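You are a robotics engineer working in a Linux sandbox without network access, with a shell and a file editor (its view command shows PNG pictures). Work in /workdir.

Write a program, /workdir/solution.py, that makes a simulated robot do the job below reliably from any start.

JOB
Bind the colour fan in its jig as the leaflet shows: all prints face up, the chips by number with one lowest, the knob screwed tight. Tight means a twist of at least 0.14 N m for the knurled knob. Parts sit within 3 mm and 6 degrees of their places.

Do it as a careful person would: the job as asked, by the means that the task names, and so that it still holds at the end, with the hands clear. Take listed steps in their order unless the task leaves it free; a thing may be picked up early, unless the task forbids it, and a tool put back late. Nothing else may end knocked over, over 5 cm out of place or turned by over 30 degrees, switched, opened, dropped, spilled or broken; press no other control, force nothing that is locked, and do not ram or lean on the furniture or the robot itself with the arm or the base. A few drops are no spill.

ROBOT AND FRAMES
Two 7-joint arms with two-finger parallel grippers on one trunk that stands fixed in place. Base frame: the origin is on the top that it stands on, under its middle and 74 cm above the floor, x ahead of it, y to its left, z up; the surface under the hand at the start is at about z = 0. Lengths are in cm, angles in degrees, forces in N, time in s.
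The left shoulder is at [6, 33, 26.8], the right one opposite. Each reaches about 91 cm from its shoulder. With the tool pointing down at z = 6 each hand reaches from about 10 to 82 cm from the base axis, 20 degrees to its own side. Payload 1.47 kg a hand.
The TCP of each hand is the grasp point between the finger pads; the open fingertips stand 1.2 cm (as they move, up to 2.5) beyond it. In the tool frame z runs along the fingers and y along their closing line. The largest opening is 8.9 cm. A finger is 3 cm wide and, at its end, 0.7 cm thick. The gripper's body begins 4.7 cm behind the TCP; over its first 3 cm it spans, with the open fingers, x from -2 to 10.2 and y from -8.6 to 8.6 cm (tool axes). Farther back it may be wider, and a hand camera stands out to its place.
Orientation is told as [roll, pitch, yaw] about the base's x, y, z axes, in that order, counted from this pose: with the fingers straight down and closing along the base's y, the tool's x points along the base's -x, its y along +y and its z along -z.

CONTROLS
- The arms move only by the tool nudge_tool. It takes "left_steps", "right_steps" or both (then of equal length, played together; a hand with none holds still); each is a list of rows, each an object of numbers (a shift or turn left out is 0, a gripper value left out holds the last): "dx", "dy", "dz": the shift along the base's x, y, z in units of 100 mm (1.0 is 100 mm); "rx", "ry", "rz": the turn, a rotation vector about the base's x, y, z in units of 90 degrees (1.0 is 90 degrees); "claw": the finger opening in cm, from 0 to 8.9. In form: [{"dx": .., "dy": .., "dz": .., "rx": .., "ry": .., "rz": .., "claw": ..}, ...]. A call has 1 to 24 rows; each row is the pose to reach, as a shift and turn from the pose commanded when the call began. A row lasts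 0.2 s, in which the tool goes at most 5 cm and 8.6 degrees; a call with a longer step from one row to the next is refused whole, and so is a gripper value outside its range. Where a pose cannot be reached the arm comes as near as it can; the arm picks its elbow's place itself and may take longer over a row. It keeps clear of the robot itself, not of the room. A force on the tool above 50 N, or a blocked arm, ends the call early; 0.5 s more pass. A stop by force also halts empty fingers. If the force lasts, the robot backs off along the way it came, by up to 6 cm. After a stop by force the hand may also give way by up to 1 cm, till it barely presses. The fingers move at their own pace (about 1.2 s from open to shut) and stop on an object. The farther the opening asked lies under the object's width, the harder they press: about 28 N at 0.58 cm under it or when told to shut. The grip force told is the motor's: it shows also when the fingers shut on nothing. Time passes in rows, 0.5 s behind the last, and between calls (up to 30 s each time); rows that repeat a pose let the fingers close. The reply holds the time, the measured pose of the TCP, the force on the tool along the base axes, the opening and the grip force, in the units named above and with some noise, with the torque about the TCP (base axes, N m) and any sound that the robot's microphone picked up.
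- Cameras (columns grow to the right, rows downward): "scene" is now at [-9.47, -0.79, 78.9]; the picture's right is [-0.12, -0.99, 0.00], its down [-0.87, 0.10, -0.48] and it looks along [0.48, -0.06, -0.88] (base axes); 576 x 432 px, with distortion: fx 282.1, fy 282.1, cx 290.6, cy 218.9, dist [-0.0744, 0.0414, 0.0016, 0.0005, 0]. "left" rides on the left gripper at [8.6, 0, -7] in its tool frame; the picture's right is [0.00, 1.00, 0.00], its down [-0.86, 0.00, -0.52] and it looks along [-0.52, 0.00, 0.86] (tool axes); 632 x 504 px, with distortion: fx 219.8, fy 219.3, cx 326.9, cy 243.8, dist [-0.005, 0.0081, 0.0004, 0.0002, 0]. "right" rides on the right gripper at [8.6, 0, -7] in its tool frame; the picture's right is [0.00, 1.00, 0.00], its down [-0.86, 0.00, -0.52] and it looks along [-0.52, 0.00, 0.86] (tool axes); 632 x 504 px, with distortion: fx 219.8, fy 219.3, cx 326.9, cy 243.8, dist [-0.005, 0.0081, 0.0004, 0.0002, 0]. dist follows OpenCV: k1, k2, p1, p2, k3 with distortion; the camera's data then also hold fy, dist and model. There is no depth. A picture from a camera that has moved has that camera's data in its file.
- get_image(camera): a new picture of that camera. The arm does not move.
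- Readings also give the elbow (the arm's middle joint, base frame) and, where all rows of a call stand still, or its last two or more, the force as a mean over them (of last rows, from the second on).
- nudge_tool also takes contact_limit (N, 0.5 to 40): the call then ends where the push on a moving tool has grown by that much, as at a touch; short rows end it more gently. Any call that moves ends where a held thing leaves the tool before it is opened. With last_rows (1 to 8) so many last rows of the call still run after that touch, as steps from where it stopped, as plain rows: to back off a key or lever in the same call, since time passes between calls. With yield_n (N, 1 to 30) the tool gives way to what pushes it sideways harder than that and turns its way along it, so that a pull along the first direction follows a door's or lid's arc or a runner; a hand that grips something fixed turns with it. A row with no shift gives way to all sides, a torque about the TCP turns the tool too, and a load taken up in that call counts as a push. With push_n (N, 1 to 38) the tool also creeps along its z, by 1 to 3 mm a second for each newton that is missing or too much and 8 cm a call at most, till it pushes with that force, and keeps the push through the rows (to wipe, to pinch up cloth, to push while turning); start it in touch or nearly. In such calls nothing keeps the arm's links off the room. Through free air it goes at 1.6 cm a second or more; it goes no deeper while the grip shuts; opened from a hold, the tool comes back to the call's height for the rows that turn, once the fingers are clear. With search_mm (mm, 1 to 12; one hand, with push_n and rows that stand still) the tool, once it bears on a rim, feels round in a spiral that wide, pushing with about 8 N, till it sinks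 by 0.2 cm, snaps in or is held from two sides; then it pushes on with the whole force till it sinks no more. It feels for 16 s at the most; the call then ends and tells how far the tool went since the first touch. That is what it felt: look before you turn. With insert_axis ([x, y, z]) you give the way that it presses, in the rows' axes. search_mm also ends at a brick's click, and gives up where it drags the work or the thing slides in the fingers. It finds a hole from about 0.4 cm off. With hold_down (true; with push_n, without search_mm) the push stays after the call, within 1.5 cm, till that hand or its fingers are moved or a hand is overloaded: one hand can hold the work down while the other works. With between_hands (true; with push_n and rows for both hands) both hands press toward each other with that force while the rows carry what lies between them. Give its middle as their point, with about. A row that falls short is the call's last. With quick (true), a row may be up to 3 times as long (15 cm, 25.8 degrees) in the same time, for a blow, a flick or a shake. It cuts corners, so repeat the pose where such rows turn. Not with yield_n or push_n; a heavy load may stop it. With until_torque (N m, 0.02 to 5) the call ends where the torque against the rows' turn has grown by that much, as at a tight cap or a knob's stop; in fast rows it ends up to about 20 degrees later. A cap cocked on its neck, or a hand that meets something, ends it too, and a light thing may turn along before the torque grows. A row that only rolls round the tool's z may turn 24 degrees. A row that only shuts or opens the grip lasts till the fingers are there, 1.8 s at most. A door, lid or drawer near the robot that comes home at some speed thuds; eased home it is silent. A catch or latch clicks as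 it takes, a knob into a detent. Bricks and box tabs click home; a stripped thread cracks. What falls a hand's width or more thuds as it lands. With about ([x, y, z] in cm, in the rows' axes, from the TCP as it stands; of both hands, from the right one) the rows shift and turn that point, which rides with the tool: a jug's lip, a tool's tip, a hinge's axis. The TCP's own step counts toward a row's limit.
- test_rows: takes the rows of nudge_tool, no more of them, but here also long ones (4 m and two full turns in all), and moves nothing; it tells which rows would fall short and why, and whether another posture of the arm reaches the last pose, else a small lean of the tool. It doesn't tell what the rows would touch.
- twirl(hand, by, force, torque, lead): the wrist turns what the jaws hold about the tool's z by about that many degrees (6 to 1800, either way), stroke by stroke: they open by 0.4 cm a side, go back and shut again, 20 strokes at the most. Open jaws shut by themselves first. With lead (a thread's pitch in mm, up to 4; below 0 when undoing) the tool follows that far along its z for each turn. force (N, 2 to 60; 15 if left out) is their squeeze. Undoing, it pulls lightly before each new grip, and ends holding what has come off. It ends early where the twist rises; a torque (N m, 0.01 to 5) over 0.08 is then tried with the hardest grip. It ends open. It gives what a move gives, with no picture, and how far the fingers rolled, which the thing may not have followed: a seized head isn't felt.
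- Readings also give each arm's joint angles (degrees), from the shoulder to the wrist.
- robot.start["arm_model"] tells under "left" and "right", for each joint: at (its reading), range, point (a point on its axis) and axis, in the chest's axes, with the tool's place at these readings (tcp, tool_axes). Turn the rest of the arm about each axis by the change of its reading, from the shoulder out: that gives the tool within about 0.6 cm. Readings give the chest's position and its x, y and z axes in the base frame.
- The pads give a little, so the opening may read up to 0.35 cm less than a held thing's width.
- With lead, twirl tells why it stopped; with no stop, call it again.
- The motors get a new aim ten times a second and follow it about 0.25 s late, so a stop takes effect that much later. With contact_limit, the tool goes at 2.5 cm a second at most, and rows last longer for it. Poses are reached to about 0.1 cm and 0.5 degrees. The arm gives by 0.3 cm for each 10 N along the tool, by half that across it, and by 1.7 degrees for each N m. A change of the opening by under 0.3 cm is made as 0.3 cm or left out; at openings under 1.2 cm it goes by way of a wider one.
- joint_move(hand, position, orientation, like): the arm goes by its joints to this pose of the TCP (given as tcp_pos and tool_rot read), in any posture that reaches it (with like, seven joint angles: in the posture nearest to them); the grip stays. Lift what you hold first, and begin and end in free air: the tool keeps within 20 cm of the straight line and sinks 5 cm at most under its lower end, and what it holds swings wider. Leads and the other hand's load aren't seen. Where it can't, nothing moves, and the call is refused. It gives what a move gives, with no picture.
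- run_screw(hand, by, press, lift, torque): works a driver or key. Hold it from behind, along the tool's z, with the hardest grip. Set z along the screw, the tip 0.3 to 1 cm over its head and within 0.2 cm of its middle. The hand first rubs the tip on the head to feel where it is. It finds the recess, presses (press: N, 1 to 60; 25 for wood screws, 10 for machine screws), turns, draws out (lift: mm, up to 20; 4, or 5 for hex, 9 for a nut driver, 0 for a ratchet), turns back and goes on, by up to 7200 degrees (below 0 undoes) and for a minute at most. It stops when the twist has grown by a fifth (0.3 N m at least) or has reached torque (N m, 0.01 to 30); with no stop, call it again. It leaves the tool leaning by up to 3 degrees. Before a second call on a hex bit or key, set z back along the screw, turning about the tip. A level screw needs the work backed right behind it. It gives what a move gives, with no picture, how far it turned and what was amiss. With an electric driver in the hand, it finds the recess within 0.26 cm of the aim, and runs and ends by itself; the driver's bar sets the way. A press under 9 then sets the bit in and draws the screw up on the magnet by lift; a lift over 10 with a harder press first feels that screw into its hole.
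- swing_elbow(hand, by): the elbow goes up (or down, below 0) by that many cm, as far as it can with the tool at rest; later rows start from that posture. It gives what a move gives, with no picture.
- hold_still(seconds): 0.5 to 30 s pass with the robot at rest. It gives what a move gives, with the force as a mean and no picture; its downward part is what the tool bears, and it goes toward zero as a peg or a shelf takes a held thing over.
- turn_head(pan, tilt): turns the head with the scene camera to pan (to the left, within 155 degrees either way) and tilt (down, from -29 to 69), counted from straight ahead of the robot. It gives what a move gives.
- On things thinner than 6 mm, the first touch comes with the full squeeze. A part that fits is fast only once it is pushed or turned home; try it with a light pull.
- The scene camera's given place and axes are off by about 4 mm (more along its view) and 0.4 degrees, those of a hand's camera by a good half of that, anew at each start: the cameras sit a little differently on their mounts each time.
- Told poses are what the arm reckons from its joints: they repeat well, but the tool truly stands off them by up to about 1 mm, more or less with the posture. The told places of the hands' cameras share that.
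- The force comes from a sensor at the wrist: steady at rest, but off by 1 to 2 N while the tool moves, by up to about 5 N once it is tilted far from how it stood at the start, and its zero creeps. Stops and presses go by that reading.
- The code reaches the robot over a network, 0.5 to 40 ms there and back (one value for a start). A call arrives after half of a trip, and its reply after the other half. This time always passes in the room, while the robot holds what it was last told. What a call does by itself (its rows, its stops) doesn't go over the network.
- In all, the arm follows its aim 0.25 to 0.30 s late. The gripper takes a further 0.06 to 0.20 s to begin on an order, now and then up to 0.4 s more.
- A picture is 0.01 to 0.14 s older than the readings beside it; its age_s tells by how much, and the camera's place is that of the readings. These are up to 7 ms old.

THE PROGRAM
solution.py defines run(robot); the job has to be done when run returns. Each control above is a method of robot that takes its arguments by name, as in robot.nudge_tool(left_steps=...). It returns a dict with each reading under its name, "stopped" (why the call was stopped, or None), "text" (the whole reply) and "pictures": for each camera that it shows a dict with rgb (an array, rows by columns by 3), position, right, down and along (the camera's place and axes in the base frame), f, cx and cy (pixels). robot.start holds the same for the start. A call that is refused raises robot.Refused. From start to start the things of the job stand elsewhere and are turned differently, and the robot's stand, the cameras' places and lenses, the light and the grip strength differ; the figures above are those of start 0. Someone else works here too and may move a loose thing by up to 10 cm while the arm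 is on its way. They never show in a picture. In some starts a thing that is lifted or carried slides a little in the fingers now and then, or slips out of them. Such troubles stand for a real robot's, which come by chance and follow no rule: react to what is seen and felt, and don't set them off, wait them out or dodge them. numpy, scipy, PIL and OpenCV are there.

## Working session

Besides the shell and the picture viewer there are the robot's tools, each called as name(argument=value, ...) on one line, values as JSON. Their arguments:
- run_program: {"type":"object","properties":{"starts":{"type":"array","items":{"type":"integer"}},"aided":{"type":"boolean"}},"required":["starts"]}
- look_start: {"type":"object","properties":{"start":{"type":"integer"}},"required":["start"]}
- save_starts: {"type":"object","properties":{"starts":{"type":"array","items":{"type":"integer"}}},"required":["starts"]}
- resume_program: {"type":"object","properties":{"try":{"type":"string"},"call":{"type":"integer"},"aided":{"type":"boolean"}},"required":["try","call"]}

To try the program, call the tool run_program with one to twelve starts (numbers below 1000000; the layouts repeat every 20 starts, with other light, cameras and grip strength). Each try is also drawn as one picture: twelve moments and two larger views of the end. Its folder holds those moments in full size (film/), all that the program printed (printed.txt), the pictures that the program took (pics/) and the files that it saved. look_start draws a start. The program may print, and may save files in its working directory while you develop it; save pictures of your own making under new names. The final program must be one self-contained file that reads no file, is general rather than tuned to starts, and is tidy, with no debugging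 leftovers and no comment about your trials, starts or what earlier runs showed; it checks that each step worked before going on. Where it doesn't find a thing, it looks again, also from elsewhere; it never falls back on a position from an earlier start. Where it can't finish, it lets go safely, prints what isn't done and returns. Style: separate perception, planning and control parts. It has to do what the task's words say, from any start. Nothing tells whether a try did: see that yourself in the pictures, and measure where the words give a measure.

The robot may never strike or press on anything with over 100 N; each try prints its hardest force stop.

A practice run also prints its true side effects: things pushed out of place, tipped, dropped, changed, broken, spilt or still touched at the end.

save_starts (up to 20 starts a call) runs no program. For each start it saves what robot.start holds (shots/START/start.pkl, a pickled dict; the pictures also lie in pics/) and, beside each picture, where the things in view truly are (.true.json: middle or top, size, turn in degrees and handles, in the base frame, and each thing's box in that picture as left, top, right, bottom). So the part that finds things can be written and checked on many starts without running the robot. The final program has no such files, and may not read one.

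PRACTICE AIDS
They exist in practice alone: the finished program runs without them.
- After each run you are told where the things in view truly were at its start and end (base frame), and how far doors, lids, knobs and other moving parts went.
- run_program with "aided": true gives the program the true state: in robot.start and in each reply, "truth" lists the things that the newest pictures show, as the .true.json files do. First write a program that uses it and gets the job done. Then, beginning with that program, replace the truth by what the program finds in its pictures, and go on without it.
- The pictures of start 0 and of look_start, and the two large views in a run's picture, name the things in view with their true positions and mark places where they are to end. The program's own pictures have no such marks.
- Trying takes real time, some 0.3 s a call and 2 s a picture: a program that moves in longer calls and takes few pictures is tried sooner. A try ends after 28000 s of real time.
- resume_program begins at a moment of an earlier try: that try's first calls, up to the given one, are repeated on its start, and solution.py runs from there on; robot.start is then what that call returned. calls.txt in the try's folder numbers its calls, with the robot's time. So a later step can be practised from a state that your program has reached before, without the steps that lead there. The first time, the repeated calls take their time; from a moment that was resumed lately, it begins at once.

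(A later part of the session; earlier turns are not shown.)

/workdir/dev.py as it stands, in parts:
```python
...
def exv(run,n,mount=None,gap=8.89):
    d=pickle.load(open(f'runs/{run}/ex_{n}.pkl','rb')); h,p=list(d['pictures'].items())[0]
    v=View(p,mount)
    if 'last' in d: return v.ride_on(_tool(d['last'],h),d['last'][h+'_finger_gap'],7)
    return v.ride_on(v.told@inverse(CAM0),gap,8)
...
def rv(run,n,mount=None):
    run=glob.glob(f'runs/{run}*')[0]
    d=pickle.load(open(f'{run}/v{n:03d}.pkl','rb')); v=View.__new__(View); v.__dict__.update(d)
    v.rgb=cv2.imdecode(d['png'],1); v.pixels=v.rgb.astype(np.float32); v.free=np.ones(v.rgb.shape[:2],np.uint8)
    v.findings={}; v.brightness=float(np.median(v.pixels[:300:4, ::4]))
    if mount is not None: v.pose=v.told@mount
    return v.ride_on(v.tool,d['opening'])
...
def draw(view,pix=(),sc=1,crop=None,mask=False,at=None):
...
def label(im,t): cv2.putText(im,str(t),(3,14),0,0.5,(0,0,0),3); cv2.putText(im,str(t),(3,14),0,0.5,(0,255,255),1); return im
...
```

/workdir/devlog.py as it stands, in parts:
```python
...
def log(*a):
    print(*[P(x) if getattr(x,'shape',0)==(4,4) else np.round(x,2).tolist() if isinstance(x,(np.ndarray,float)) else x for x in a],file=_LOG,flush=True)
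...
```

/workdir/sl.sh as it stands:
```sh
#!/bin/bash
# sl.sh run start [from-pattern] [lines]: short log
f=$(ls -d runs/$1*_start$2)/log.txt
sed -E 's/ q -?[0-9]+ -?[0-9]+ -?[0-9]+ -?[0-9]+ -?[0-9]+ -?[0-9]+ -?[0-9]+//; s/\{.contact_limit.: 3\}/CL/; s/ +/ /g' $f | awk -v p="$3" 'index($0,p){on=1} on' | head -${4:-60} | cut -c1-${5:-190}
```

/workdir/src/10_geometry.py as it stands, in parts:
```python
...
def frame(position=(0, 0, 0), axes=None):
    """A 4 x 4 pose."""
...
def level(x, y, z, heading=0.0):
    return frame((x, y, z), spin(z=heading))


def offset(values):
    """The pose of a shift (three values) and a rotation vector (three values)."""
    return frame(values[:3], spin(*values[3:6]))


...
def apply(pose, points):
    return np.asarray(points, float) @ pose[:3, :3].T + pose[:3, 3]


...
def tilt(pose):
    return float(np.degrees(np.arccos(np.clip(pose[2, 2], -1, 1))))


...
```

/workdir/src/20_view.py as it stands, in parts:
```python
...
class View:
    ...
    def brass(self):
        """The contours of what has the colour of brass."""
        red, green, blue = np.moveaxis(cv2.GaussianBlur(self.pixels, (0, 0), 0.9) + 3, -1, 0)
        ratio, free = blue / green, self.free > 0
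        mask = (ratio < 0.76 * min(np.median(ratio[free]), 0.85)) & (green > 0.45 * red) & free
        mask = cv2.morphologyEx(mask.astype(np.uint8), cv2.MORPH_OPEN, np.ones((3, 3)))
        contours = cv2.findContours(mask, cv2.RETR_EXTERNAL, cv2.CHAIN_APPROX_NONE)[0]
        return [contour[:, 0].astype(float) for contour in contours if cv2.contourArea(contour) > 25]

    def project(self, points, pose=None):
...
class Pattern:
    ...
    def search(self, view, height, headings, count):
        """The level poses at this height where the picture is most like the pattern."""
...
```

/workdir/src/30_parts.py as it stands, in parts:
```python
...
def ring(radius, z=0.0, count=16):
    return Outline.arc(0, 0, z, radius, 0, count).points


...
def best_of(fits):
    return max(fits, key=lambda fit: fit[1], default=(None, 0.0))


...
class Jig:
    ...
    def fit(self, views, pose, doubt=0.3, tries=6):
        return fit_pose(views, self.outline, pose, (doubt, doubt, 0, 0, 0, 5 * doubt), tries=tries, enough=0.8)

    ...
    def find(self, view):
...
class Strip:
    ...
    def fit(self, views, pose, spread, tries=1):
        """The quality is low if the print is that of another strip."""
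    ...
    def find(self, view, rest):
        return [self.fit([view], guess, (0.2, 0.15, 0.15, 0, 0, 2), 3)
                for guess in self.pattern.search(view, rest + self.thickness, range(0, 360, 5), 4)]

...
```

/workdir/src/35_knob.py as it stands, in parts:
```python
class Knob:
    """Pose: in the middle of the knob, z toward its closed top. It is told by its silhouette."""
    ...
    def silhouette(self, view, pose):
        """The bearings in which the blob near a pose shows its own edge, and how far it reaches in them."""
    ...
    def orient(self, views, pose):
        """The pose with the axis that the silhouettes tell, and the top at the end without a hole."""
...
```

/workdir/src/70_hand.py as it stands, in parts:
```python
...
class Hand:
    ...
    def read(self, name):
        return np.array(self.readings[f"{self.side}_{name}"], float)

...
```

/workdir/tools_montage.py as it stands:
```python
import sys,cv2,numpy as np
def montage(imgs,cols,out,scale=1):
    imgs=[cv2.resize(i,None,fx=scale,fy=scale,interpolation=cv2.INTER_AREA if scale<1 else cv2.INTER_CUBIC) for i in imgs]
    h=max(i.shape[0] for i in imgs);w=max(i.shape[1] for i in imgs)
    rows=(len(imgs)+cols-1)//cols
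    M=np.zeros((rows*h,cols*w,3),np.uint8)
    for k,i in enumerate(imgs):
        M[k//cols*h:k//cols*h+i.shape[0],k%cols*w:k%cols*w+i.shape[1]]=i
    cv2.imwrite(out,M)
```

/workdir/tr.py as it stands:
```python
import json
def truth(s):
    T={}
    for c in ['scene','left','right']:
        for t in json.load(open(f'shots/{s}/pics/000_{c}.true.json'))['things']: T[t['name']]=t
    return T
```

resume_program(try="016_start1", call=65)

```text
start 1: the program ran to its end; ended at 220 s after 58 calls; force stops 0; side effects: cf post is still touched; picture: runs/017_start1/film.png
truly, at the start (base frame, cm): binding post middle [36.2, -28.5, 3.9], turned -90.0 degrees; back cover middle [38.2, 40.8, 2.2], turned -92.0 degrees; red chip middle [24.4, -15.4, 2.1], turned -90.0 degrees; orange chip middle [23.4, 28.2, 2.1], turned -92.0 degrees; yellow chip middle [38.6, -15.3, 2.1], turned -90.0 degrees; green chip middle [37.4, 21.0, 2.1], turned -92.0 degrees; teal chip middle [24.0, 41.4, 2.1], turned -92.0 degrees; blue chip middle [24.5, -28.6, 2.1], turned -90.0 degrees; purple chip middle [37.9, 34.2, 2.1], turned -92.0 degrees; pink chip middle [24.4, -8.8, 2.1], turned -90.0 degrees; brown chip middle [23.2, 21.6, 2.1], turned -92.0 degrees; grey chip middle [38.6, -8.7, 2.1], turned -90.0 degrees; silver chip middle [23.7, 34.8, 2.1], turned -92.0 degrees; white chip middle [37.6, 27.6, 2.1], turned -92.0 degrees; title cover middle [24.5, -22.0, 2.2], turned -90.0 degrees; nylon washer middle [35.7, -22.1, 2.1], turned -90.0 degrees
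truly, at the end (base frame, cm): binding post middle [21.3, 3.7, 5.3], turned -85.0 degrees; back cover middle [38.2, 40.8, 2.2], turned -92.0 degrees; red chip middle [24.4, -15.4, 2.1], turned -90.0 degrees; orange chip middle [23.4, 28.2, 2.1], turned -92.0 degrees; yellow chip middle [38.6, -15.3, 2.1], turned -90.0 degrees; green chip middle [37.4, 21.0, 2.1], turned -92.0 degrees; teal chip middle [24.0, 41.4, 2.1], turned -92.0 degrees; purple chip middle [37.9, 34.2, 2.1], turned -92.0 degrees; pink chip middle [24.4, -8.8, 2.1], turned -90.0 degrees; brown chip middle [23.2, 21.6, 2.1], turned -92.0 degrees; grey chip middle [38.6, -8.7, 2.1], turned -90.0 degrees; silver chip middle [23.7, 34.8, 2.1], turned -92.0 degrees; white chip middle [37.6, 27.6, 2.1], turned -92.0 degrees; title cover middle [24.5, -22.0, 2.2], turned -90.0 degrees; nylon washer middle [35.7, -22.1, 2.1], turned -90.0 degrees; knurled knob middle [48.4, -26.9, 0.7], turned -169.0 degrees
```

```bash
cd /workdir; ./sl.sh 017 1 "" 200 420 | grep -v "^ #.*Tz.* $" | cut -c1-420; ./sl.sh 017 1 "" 200 150 | tail -38 | grep "#"
```

```text
start keys ['stopped', 'text', 'clock', 'left_tcp_pos', 'left_tool_rot', 'left_force', 'left_wrist_torque', 'left_finger_gap', 'left_finger_force', 'left_joint angles', 'left_elbow', 'right_tcp_pos', 'right_tool_rot', 'right_force', 'right_wrist_torque', 'right_finger_gap', 'right_finger_force', 'right_joint angles', 'right_elbow', 'chest position', 'chest axes', 'taken', 'pictures', 'arm_model']
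 up cmd [0.0, 0.0, 1.0] err [0.01, 0.03, -0.0] rot [-0.1, 0.0, -180.0]
 still cmd [0.0, 0.0, 1.0] err [0.01, 0.03, -0.01] rot [-0.1, 0.0, -180.0]
 still cmd [0.0, 0.0, 1.0] err [0.01, 0.03, -0.0] rot [-0.1, 0.0, -180.0]
 still cmd [0.0, 0.0, 1.0] err [0.01, 0.03, -0.01] rot [-0.1, 0.0, -180.0]
 fast cmd [0.03, 0.07, 0.7] err [0.03, 0.06, -0.03] rot [-0.1, 0.0, -180.0]
 fast cmd [0.05, -0.04, 1.0] err [0.01, 0.04, -0.01] rot [-0.1, 0.0, -179.9]
 fast cmd [0.13, -0.0, 0.7] err [0.02, 0.07, 0.01] rot [-0.1, 0.0, -180.0]
 fast cmd [0.08, 0.04, 1.0] err [0.04, -0.0, 0.02] rot [-0.1, 0.0, -179.9]
 fast cmd [0.11, 0.07, 0.7] err [0.03, 0.0, -0.06] rot [-0.1, -0.1, -180.0]
 fast cmd [0.11, 0.11, 1.0] err [0.08, 0.06, -0.03] rot [-0.1, 0.0, -179.9]
 fast cmd [0.06, 0.1, 0.7] err [-0.01, 0.0, 0.0] rot [-0.1, 0.0, -180.0]
 fast cmd [0.02, 0.15, 1.0] err [0.08, 0.05, -0.03] rot [-0.1, 0.0, -179.9]
 slow cmd [0.02, 0.12, 0.7] err [0.06, 0.08, 0.02] rot [-0.1, 0.0, -180.0]
 slow cmd [-0.04, 0.1, 1.0] err [-0.02, 0.07, -0.0] rot [-0.1, 0.0, -179.9]
 slow cmd [-0.04, 0.08, 0.7] err [0.0, 0.08, 0.05] rot [-0.1, 0.0, -180.0]
 slow cmd [0.06, 0.16, 1.0] err [0.02, 0.01, -0.07] rot [-0.1, 0.0, -180.0]
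 slow cmd [-0.15, 0.01, 0.7] err [0.03, 0.09, -0.04] rot [-0.1, 0.0, -180.0]
 slow cmd [-0.17, -0.02, 1.0] err [0.04, 0.04, 0.01] rot [-0.1, 0.0, -180.0]
 slow cmd [-0.15, -0.01, 0.7] err [0.02, 0.02, 0.02] rot [-0.1, 0.0, -180.0]
 slow cmd [0.02, -0.1, 1.0] err [0.07, 0.06, 0.04] rot [-0.1, 0.0, -180.0]
 cl cmd [-0.01, 0.07, 0.7] err [0.07, 0.05, 0.01] rot [-0.1, 0.0, -180.0]
 cl cmd [0.04, 0.12, 1.0] err [0.05, 0.04, -0.07] rot [-0.1, 0.0, -180.0]
 cl cmd [-0.0, -0.01, 0.7] err [0.04, 0.09, 0.01] rot [-0.1, 0.0, -180.0]
 cl cmd [0.01, -0.0, 1.0] err [0.02, 0.06, -0.0] rot [-0.1, 0.0, -179.9]
 cl cmd [-0.09, -0.06, 0.7] err [0.05, 0.03, 0.05] rot [-0.1, 0.0, -180.0]
 cl cmd [-0.09, -0.13, 1.0] err [0.05, 0.1, 0.01] rot [-0.1, 0.0, -180.0]
 cl cmd [-0.1, -0.13, 0.7] err [0.02, 0.07, -0.01] rot [-0.1, 0.0, -180.0]
 cl cmd [-0.1, -0.17, 1.0] err [0.04, 0.11, 0.05] rot [-0.1, 0.0, -180.0]
 RESULT (0, 0) (21.64 4.02 6.49 | -179.9 0.0 0.0)
 #32 look right v001 
 #35 r nudge {'push_n': 8, 'search_mm': 5} t 130.6 21.59 3.96 6.48 | 0.0 0.2 -179.9 F -0.1 0.1 0.4 Tz 0.01 gap 0.79 27.5 STOP stopped in row 2 (right hand): it sank and bears again, or is held from two sides; the commanded pose is now the measured one the right tool went since the first touch: [-0.4, -0.12, -0.51]
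 RESULT (0.3, 0) (21.59 3.96 6.48 | 180.0 -0.2 0.1)
 #36 look right v002 
 #39 r nudge {'push_n': 8, 'search_mm': 5} t 150.3 21.5 3.76 6.32 | -0.2 0.6 179.2 F 7.8 6.9 3.7 Tz 0.0 gap 0.79 27.7 the right tool went since the first touch: [0.12, -0.3, -0.65]
 RESULT (-0.3, 0) (21.50 3.76 6.32 | -179.8 -0.6 -0.8)
 #40 look right v003 
 #43 r nudge {'push_n': 8, 'search_mm': 5} t 160.4 21.08 3.57 6.32 | 1.3 0.4 -179.8 F 0.0 -0.2 0.7 Tz 0.01 gap 0.79 27.9 STOP stopped in row 2 (right hand): it sank and bears again, or is held from two sides; the commanded pose is now the measured one the right tool went since the first touch: [-0.16, -0.31, -0.49]
 RESULT (0, 0.3) (21.08 3.57 6.32 | 178.7 -0.4 0.2)
 #44 look right v004 
 #47 r nudge {'push_n': 8, 'search_mm': 5} t 179.2 21.22 3.49 6.22 | 0.3 -0.4 178.0 F 0.0 -0.1 0.3 Tz 0.01 gap 0.79 28.3 STOP stopped in row 2 (right hand): it sank and bears again, or is held from two sides; the commanded pose is now the measured one the right tool went since the first touch: [-0.61, -0.32, -0.57]
 RESULT (0.2, -0.25) (21.22 3.49 6.22 | 179.7 0.4 -2.0)
 #48 look right v005 
 #51 r nudge {'push_n': 8, 'search_mm': 5} t 199.5 21.74 4.88 6.68 | -0.2 0.0 179.8 F -1.8 0.3 5.6 Tz 0.01 gap 0.79 28.3 the right tool went since the first touch: [0.34, 0.48, -0.04]
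 RESULT (-0.3, 0.3) (21.74 4.88 6.68 | -179.8 0.0 -0.2)
 #52 look right v006 
 #55 r nudge {'push_n': 8, 'search_mm': 5} t 219.4 21.22 3.63 6.6 | 0.7 0.4 179.4 F -1.4 -5.3 8.8 Tz 0.0 gap 0.79 28.1 the right tool went since the first touch: [-0.56, -0.34, -0.1]
 RESULT (0.15, 0.0) (21.22 3.63 6.60 | 179.3 -0.4 -0.6)
 #56 look right v007 
 #58 look right v008 
 #29 r nudge CL t 116.6 21.48 3.94 8.67 | -0.1 0.0 -180.0 F -0.1 0.0 -0.8 Tz 0.01 gap 0.79 28.1 
 #30 r nudge t 117.7 21.67 3.94 7.31 | -0.1 -0.1 -180.0 F 0.1 -0.1 -0.7 Tz 0.02 gap 0.79 27.5 
 #31 r nudge CL t 120.1 21.64 4.02 6.49 | -0.1 0.0 -180.0 F 0.0 0.0 0.2 Tz 0.01 gap 0.79 27.5 STOP stopped in row 9 (right hand): TOUCH 
 #32 look right v001 
 #33 r nudge t 121.3 21.98 4.04 7.41 | -0.1 0.0 -180.0 F 0.1 -0.2 -0.9 Tz 0.01 gap 0.79 27.4 
 #34 r nudge CL t 123.0 21.96 4.04 7.0 | -0.1 0.0 -180.0 F -0.2 -0.3 0.3 Tz 0.01 gap 0.79 27.7 STOP stopped in row 6 (right hand): TOUCH 
 #35 r nudge {'push_n': 8, 'search_mm': 5} t 130.6 21.59 3.96 6.48 | 0.0 0.2 -179.9 F -0.1 0.1 0.4 Tz 0.01 gap 0.79 27.5 STOP stopped in row 2 (right 
 #36 look right v002 
 #37 r nudge t 131.8 21.32 4.03 7.44 | 0.0 0.2 -179.8 F 0.1 0.0 -0.8 Tz 0.01 gap 0.79 27.6 
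 #38 r nudge CL t 133.4 21.36 3.99 6.98 | 0.0 0.2 -179.8 F 0.0 -0.2 0.0 Tz 0.02 gap 0.79 27.9 STOP stopped in row 6 (right hand): TOUCH 
 #39 r nudge {'push_n': 8, 'search_mm': 5} t 150.3 21.5 3.76 6.32 | -0.2 0.6 179.2 F 7.8 6.9 3.7 Tz 0.0 gap 0.79 27.7 the right tool went since the fi
 #40 look right v003 
 #41 r nudge t 151.5 21.12 3.74 6.86 | 0.9 -0.8 -179.7 F -0.1 0.0 -1.1 Tz 0.01 gap 0.79 27.8 
 #42 r nudge CL t 152.6 21.2 3.82 6.84 | 0.9 -0.7 -179.7 F -0.1 0.2 -0.3 Tz 0.02 gap 0.79 28.0 STOP stopped in row 3 (right hand): TOUCH 
 #43 r nudge {'push_n': 8, 'search_mm': 5} t 160.4 21.08 3.57 6.32 | 1.3 0.4 -179.8 F 0.0 -0.2 0.7 Tz 0.01 gap 0.79 27.9 STOP stopped in row 2 (right 
 #44 look right v004 
 #45 r nudge t 161.6 21.88 3.74 7.37 | 0.2 -0.1 -179.8 F 0.0 0.1 -0.8 Tz 0.01 gap 0.79 28.1 
 #46 r nudge CL t 163.6 21.81 3.75 6.82 | -0.1 0.1 179.9 F -0.1 0.1 0.0 Tz 0.0 gap 0.79 27.9 STOP stopped in row 7 (right hand): TOUCH 
 #47 r nudge {'push_n': 8, 'search_mm': 5} t 179.2 21.22 3.49 6.22 | 0.3 -0.4 178.0 F 0.0 -0.1 0.3 Tz 0.01 gap 0.79 28.3 STOP stopped in row 2 (right 
 #48 look right v005 
 #49 r nudge t 180.4 21.33 4.27 7.4 | -0.1 -0.1 -179.9 F 0.0 0.1 -0.9 Tz 0.0 gap 0.79 27.7 
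 #50 r nudge CL t 182.4 21.35 4.32 6.74 | -0.1 -0.1 -179.9 F 0.1 0.0 -0.4 Tz 0.02 gap 0.79 28.3 STOP stopped in row 8 (right hand): TOUCH 
 #51 r nudge {'push_n': 8, 'search_mm': 5} t 199.5 21.74 4.88 6.68 | -0.2 0.0 179.8 F -1.8 0.3 5.6 Tz 0.01 gap 0.79 28.3 the right tool went since the
 #52 look right v006 
 #53 r nudge t 200.7 21.83 3.79 7.04 | 0.0 0.1 179.8 F -0.1 0.1 -0.9 Tz 0.0 gap 0.79 28.0 
 #54 r nudge CL t 202.3 21.73 3.87 6.71 | 0.0 0.0 -179.6 F -0.4 0.0 -0.3 Tz 0.02 gap 0.79 27.8 STOP stopped in row 5 (right hand): TOUCH 
 #55 r nudge {'push_n': 8, 'search_mm': 5} t 219.4 21.22 3.63 6.6 | 0.7 0.4 179.4 F -1.4 -5.3 8.8 Tz 0.0 gap 0.79 28.1 the right tool went since the f
 #56 look right v007 
 #57 r nudge t 220.4 21.11 3.7 7.29 | 0.3 0.3 179.5 F -0.2 0.2 -0.9 Tz 0.0 gap 0.79 27.7 
 #58 look right v008 
```

```bash
cd /workdir; for r in 015_start0 015_start3 016_start2 016_start7; do echo $r; awk 'index($0,"========= knob"){on=1} on' runs/$r/log.txt | grep -E "look|^confirm|^gauge|^check|turn_knob|MISHAP" | sed -E 's/  #[0-9]+ look (right|left) //' | tr '\n' ' ' | cut -c1-2600; echo; done
```

```text
015_start0

015_start3

016_start2
v087  v088  v089  confirm knob (42.68 -38.06 2.12 | 1.8 22.3 177.9) -> (42.70 -38.02 1.88 | 0.0 0.0 0.0) 0.78 v090  confirm knob (42.70 -38.02 1.88 | 0.0 0.0 0.0) -> (42.70 -38.04 1.88 | 0.0 -0.0 -0.0) 0.8 v091  gauge (0.10 0.00 -0.00 | -0.0 0.6 -0.0) 0.85 v092  check (0.00 0.03 0.06 | 0.0 0.1 0.0) 0.9 v093  

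016_start7
v154  v155  v156  confirm knob (42.52 -26.18 1.45 | 5.9 37.1 -0.5) -> (42.46 -26.19 1.16 | 27.2 23.6 36.1) 0.66 turn_knob right (43.87 -26.60 2.91 | 180.0 12.0 -16.1) (43.41 4.22 2.95 | 180.0 -23.4 90.0) v157  confirm knob (42.46 -26.19 1.16 | 27.2 23.6 36.1) -> (42.44 -26.16 1.18 | 32.6 24.9 36.9) 0.27 MISHAP knob the knob is not where it was seen v158  v159  v160  v161  confirm knob (42.67 -26.26 1.85 | -10.8 27.5 -2.2) -> (42.49 -26.20 1.15 | 6.5 33.7 -5.5) 0.68 turn_knob right (43.89 -26.63 2.91 | 180.0 12.0 -17.1) (43.41 4.26 2.95 | 180.0 -22.3 90.0) v162  confirm knob (42.49 -26.20 1.15 | 6.5 33.7 -5.5) -> (42.50 -26.14 1.17 | 7.6 41.3 -4.3) 0.37 MISHAP knob the knob is not where it was seen v163  v164  v165  v166  confirm knob (42.71 -26.26 1.87 | 12.8 26.2 48.8) -> (42.47 -26.17 1.15 | 25.7 23.4 37.5) 0.69 turn_knob right (43.90 -26.50 2.91 | 180.0 12.0 -12.9) (43.41 4.27 2.95 | 180.0 -22.2 90.0) v167  confirm knob (42.47 -26.17 1.15 | 25.7 23.4 37.5) -> (42.41 -26.17 1.20 | 37.1 23.0 37.2) 0.36 MISHAP knob the knob is not where it was seen v168  v169  v170  v171  confirm knob (42.65 -26.28 1.82 | 12.7 30.9 49.1) -> (42.49 -26.19 1.17 | -3.1 36.3 0.3) 0.68 turn_knob right (43.95 -26.05 2.91 | 180.0 12.0 5.5) (43.41 4.19 2.94 | 180.0 -24.4 90.0) v172  confirm knob (42.49 -26.19 1.17 | -3.1 36.3 0.3) -> (42.45 -26.21 1.18 | -3.1 40.1 0.0) 0.32 MISHAP knob the knob is not where it was seen v173  v174  v175  v176  confirm knob (42.66 -26.29 1.82 | 12.8 27.4 48.9) -> (42.47 -26.19 1.16 | 5.7 34.2 -4.8) 0.68 turn_knob right (43.89 -26.56 2.91 | 180.0 12.0 -14.9) (43.41 4.25 2.95 | 180.0 -22.6 90.0) v177  confirm knob (42.47 -26.19 1.16 | 5.7 34.2 -4.8) -> (42.45 -26.16 1.18 | 6.4 41.3 -3.9) 0.26 MISHAP knob the knob is not where it was seen v178  v179  v180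  v181  confirm knob (42.72 -26.24 1.88 | 12.8 23.3 48.8) -> (42.47 -26.22 1.12 | -26.3 16.4 -82.3) 0.67 turn_knob right (43.84 -26.77 2.91 | 180.0 12.0 -22.0) (43.41 4.39 2.96 | 180.0 -18.6 90.0) v182  confirm knob (42.47 -26.22 1.12 | -26.3 16.4 -82.3) -> (42.41 -26.11 1.20 | -30.8 31.8 -91.5) 0.45 v183  v184  v185  confirm knob (43.39 4.16 0.74 | 0.1 -0.2 33.3) -> (43.38 4.18 0.68 | 0.0 0.0 0.0) 0.83 v186  confirm knob (43.38 4.18 0.68 | 0.0 0.0 -90.0) -> (43.41 4.27 0.67 | 0.0 -0.0 -90.0) 0.83 v187  gauge (0.04 0.00 -0.00 | -0.0 0.2 -0.0) 0.85 v188  check (-0.01 -0.05 0.09 | -0.0 0.2 -0.0) 0.87 v189  
```

```bash
cd /workdir; cat > kset.py <<'E'
from dev import *
import re
def mount_of(run,side):
    L=open(glob.glob(f'runs/{run}*')[0]+'/log.txt').read()
    a=list(map(float,re.findall(r'-?[\d.]+',re.search(f'CALIB {side} (.*)',L).group(1))))
    return frame(a[:3],Rotation.from_euler('xyz',a[3:6],degrees=True).as_matrix()), level(*a[6:9],a[11])
def kviews():
    out={}
    for s in [1,3,6,7,9,10,12,17,16]:
        out[f'5_{s}']=[exv(f'005_start{s}',f'k{i}') for i in (0,1,3,4,5)]
    out['16_1']=[rv('016_start1',n) for n in (136,132,133,134,135)]
    out['16_6']=[rv('016_start6',n) for n in (99,96,97,98,103)]
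    out['16_2']=[rv('016_start2',n) for n in (87,88,89,90,91)]
    out['16_7']=[rv('016_start7',n) for n in (158,154,155,156,157)]
    out['16_7b']=[rv('016_start7',n) for n in (183,184,185,186,187)]
    return out
E
cat > t28.py <<'E'
from kset import *
def mask(v):
    red,green,blue=np.moveaxis(cv2.GaussianBlur(v.pixels,(0,0),0.8),-1,0); free=v.free>0
    cast=0.78/min(np.median(((blue+3)/(green+3))[free]),0.9)
    y=(green-cast*blue)/(green+0.15*v.brightness)
    m=(y>0.33)&(green>0.45*red)&free
    m=cv2.morphologyEx(m.astype(np.uint8),cv2.MORPH_OPEN,np.ones((3,3)))
    gl=(green>0.92*red)&(red>235)&(y>0.03)&free
    return y,m,gl
K=Knob(); ims=[]
for k,V in kviews().items():
    for v in V:
        f=K.find(v,0.5)
        at=v.project(best_of(f)[0][:3,3]) if f else (316,250)
        y,m,gl=mask(v)
        C=[c[:,0].astype(float) for c in cv2.findContours(m|gl.astype(np.uint8),cv2.RETR_EXTERNAL,cv2.CHAIN_APPROX_NONE)[0]]
        ims.append(label(draw(v,[np.vstack(C)],2,(38,38),at=at),k))
montage(ims,10,'v/a.png',1.0)
E
python3 t28.py
```

```text
(no output)
```

View /workdir/v/a.png

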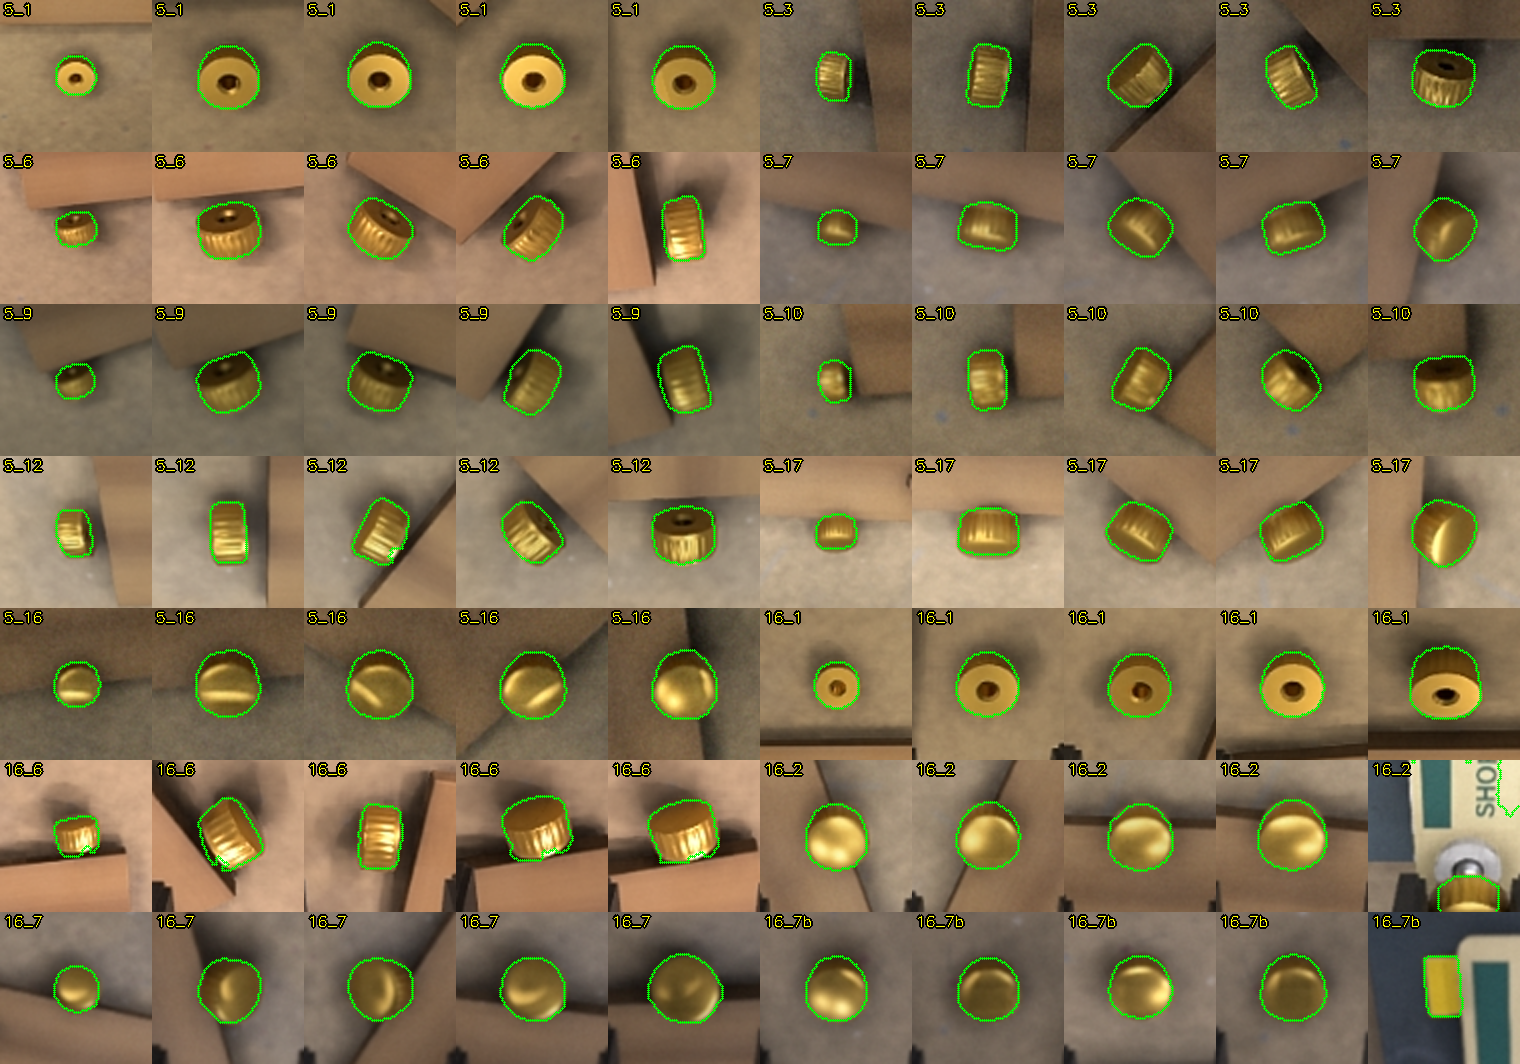

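```bash
cd /workdir; python3 - <<'E'
import re
s=open('src/20_view.py').read()
a=s.index('        red, green, blue = np.moveaxis(cv2.GaussianBlur(self.pixels, (0, 0), 0.9)'); b=s.index('        contours = cv2.findContours(mask')
s=s[:a]+'''        red, green, blue = np.moveaxis(cv2.GaussianBlur(self.pixels, (0, 0), 0.8) + 1, -1, 0)
        free = self.free > 0
        cast = 0.78 / min(np.median((blue / green)[free]), 0.9)
        # Colour bleeds from bright spots into the dark beside them.
        yellowness = (green - cast * blue) / (green + 0.2 * cv2.dilate(green, np.ones((7, 7))))
        mask = (yellowness > 0.31) & (green > 0.45 * red) & free
        mask = cv2.morphologyEx(mask.astype(np.uint8), cv2.MORPH_OPEN, np.ones((3, 3)))
        gleam = (green > 0.92 * red) & (red > 235) & (yellowness > 0.03)
        mask[gleam & (cv2.dilate(mask, np.ones((9, 9))) > 0)] = 1
'''+s[b:]
open('src/20_view.py','w').write(s)
E
cat > t29.py <<'E'
from kset import *
K=Knob(); D=[]; ims=[]
for k,V in kviews().items():
    if k in('16_2','16_7b'): V=V[:4]
    p,q=best_of(K.find(V[0],0.3)); p,q=K.orient(V[1:],p)
    for v in V[1:]:
        pv=K.fit([v],p,(.3,.3,.01,.1,.1))[0]
        ims.append(label(draw(v,[np.vstack(v.brass)],2,(38,38),at=v.project(p[:3,3])),k))
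    D.append((k,V[1:],p,[K.silhouette(v,p) for v in V[1:]]))
montage(ims,10,'v/a.png',1.0)
def hull(g):
    R,rb,zb,zt,rt,r2,z2=g[:7]; h=0.675
    return np.vstack([ring(r,z,28) for r,z in ((rb,-h),(R,-zb),(R,zt),(r2,z2),(rt,h))])
g0=np.array([1.2,1.1,.57,.45,.7,1.08,.6,0.3])
def res(x):
    g=x[:8]; H=hull(g); out=[(g-g0)*2]
    for i,(k,V,p,S) in enumerate(D):
        pts=apply(p@offset(np.r_[x[8+5*i:13+5*i],0]),H)
        for v,(b,r) in zip(V,S):
            m=(v.project(pts)@b.T).max(0)-(r-0.3+g[7]); out.append(m-0.8*b@np.linalg.lstsq(b,m,rcond=None)[0])
    return np.concatenate(out)
x=least_squares(res,np.r_[g0,np.zeros(5*len(D))],loss='cauchy',f_scale=0.5,max_nfev=25,x_scale=np.r_[np.full(8,.1),np.tile([.1,.1,.1,3,3],len(D))]).x
print(x[:8], np.abs(res(x)).mean())
az=lambda p:np.degrees(np.arctan2(p[1,2],p[0,2]))
for i,(k,V,p,S) in enumerate(D):
    p2=p@offset(np.r_[x[8+5*i:13+5*i],0]); print(k,p[:3,3],round(tilt(p)),round(az(p)),'->',p2[:3,3],round(tilt(p2)),round(az(p2)))
E
python3 t29.py
```

```text
[1.22 1.12 0.49 0.46 0.91 1.13 0.61 0.17] 0.4241912920186109
5_1 [ 48.53 -26.68   1.11] 177 -81 -> [ 48.6  -26.73   0.89] 175 -66
5_3 [ 44.72 -33.59   0.81] 90 -101 -> [ 44.68 -33.64   0.88] 88 -101
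5_6 [ 46.1  -32.77   1.32] 90 9 -> [ 46.16 -32.78   1.26] 91 9
5_7 [ 42.49 -26.14   1.91] 39 -13 -> [ 42.77 -26.43   1.23] 44 -14
5_9 [ 48.57 -37.65   0.57] 91 20 -> [ 48.53 -37.69   0.95] 94 19
5_10 [ 41.95 -37.68   1.04] 91 -84 -> [ 42.06 -37.77   0.71] 90 -84
5_12 [ 38.89 -42.96   1.29] 91 -85 -> [ 38.91 -43.03   1.23] 90 -87
5_17 [ 44.97 -27.41   1.15] 39 -1 -> [ 45.   -27.41   1.16] 40 -2
5_16 [ 42.97 -27.31   2.3 ] 2 74 -> [ 43.03 -27.39   2.11] 5 6
16_1 [ 48.5  -26.86   0.89] 173 173 -> [ 48.52 -26.87   0.95] 174 168
16_6 [ 46.13 -32.75   1.28] 86 9 -> [ 46.31 -32.74   1.31] 84 9
16_2 [ 42.72 -38.03   1.96] 4 -36 -> [ 42.83 -38.06   2.26] 4 -31
16_7 [ 42.47 -26.21   1.32] 38 -18 -> [ 42.61 -26.27   1.56] 35 -27
16_7b [43.41  4.18  0.78] 3 -41 -> [43.34  4.25  0.6 ] 5 -47
```

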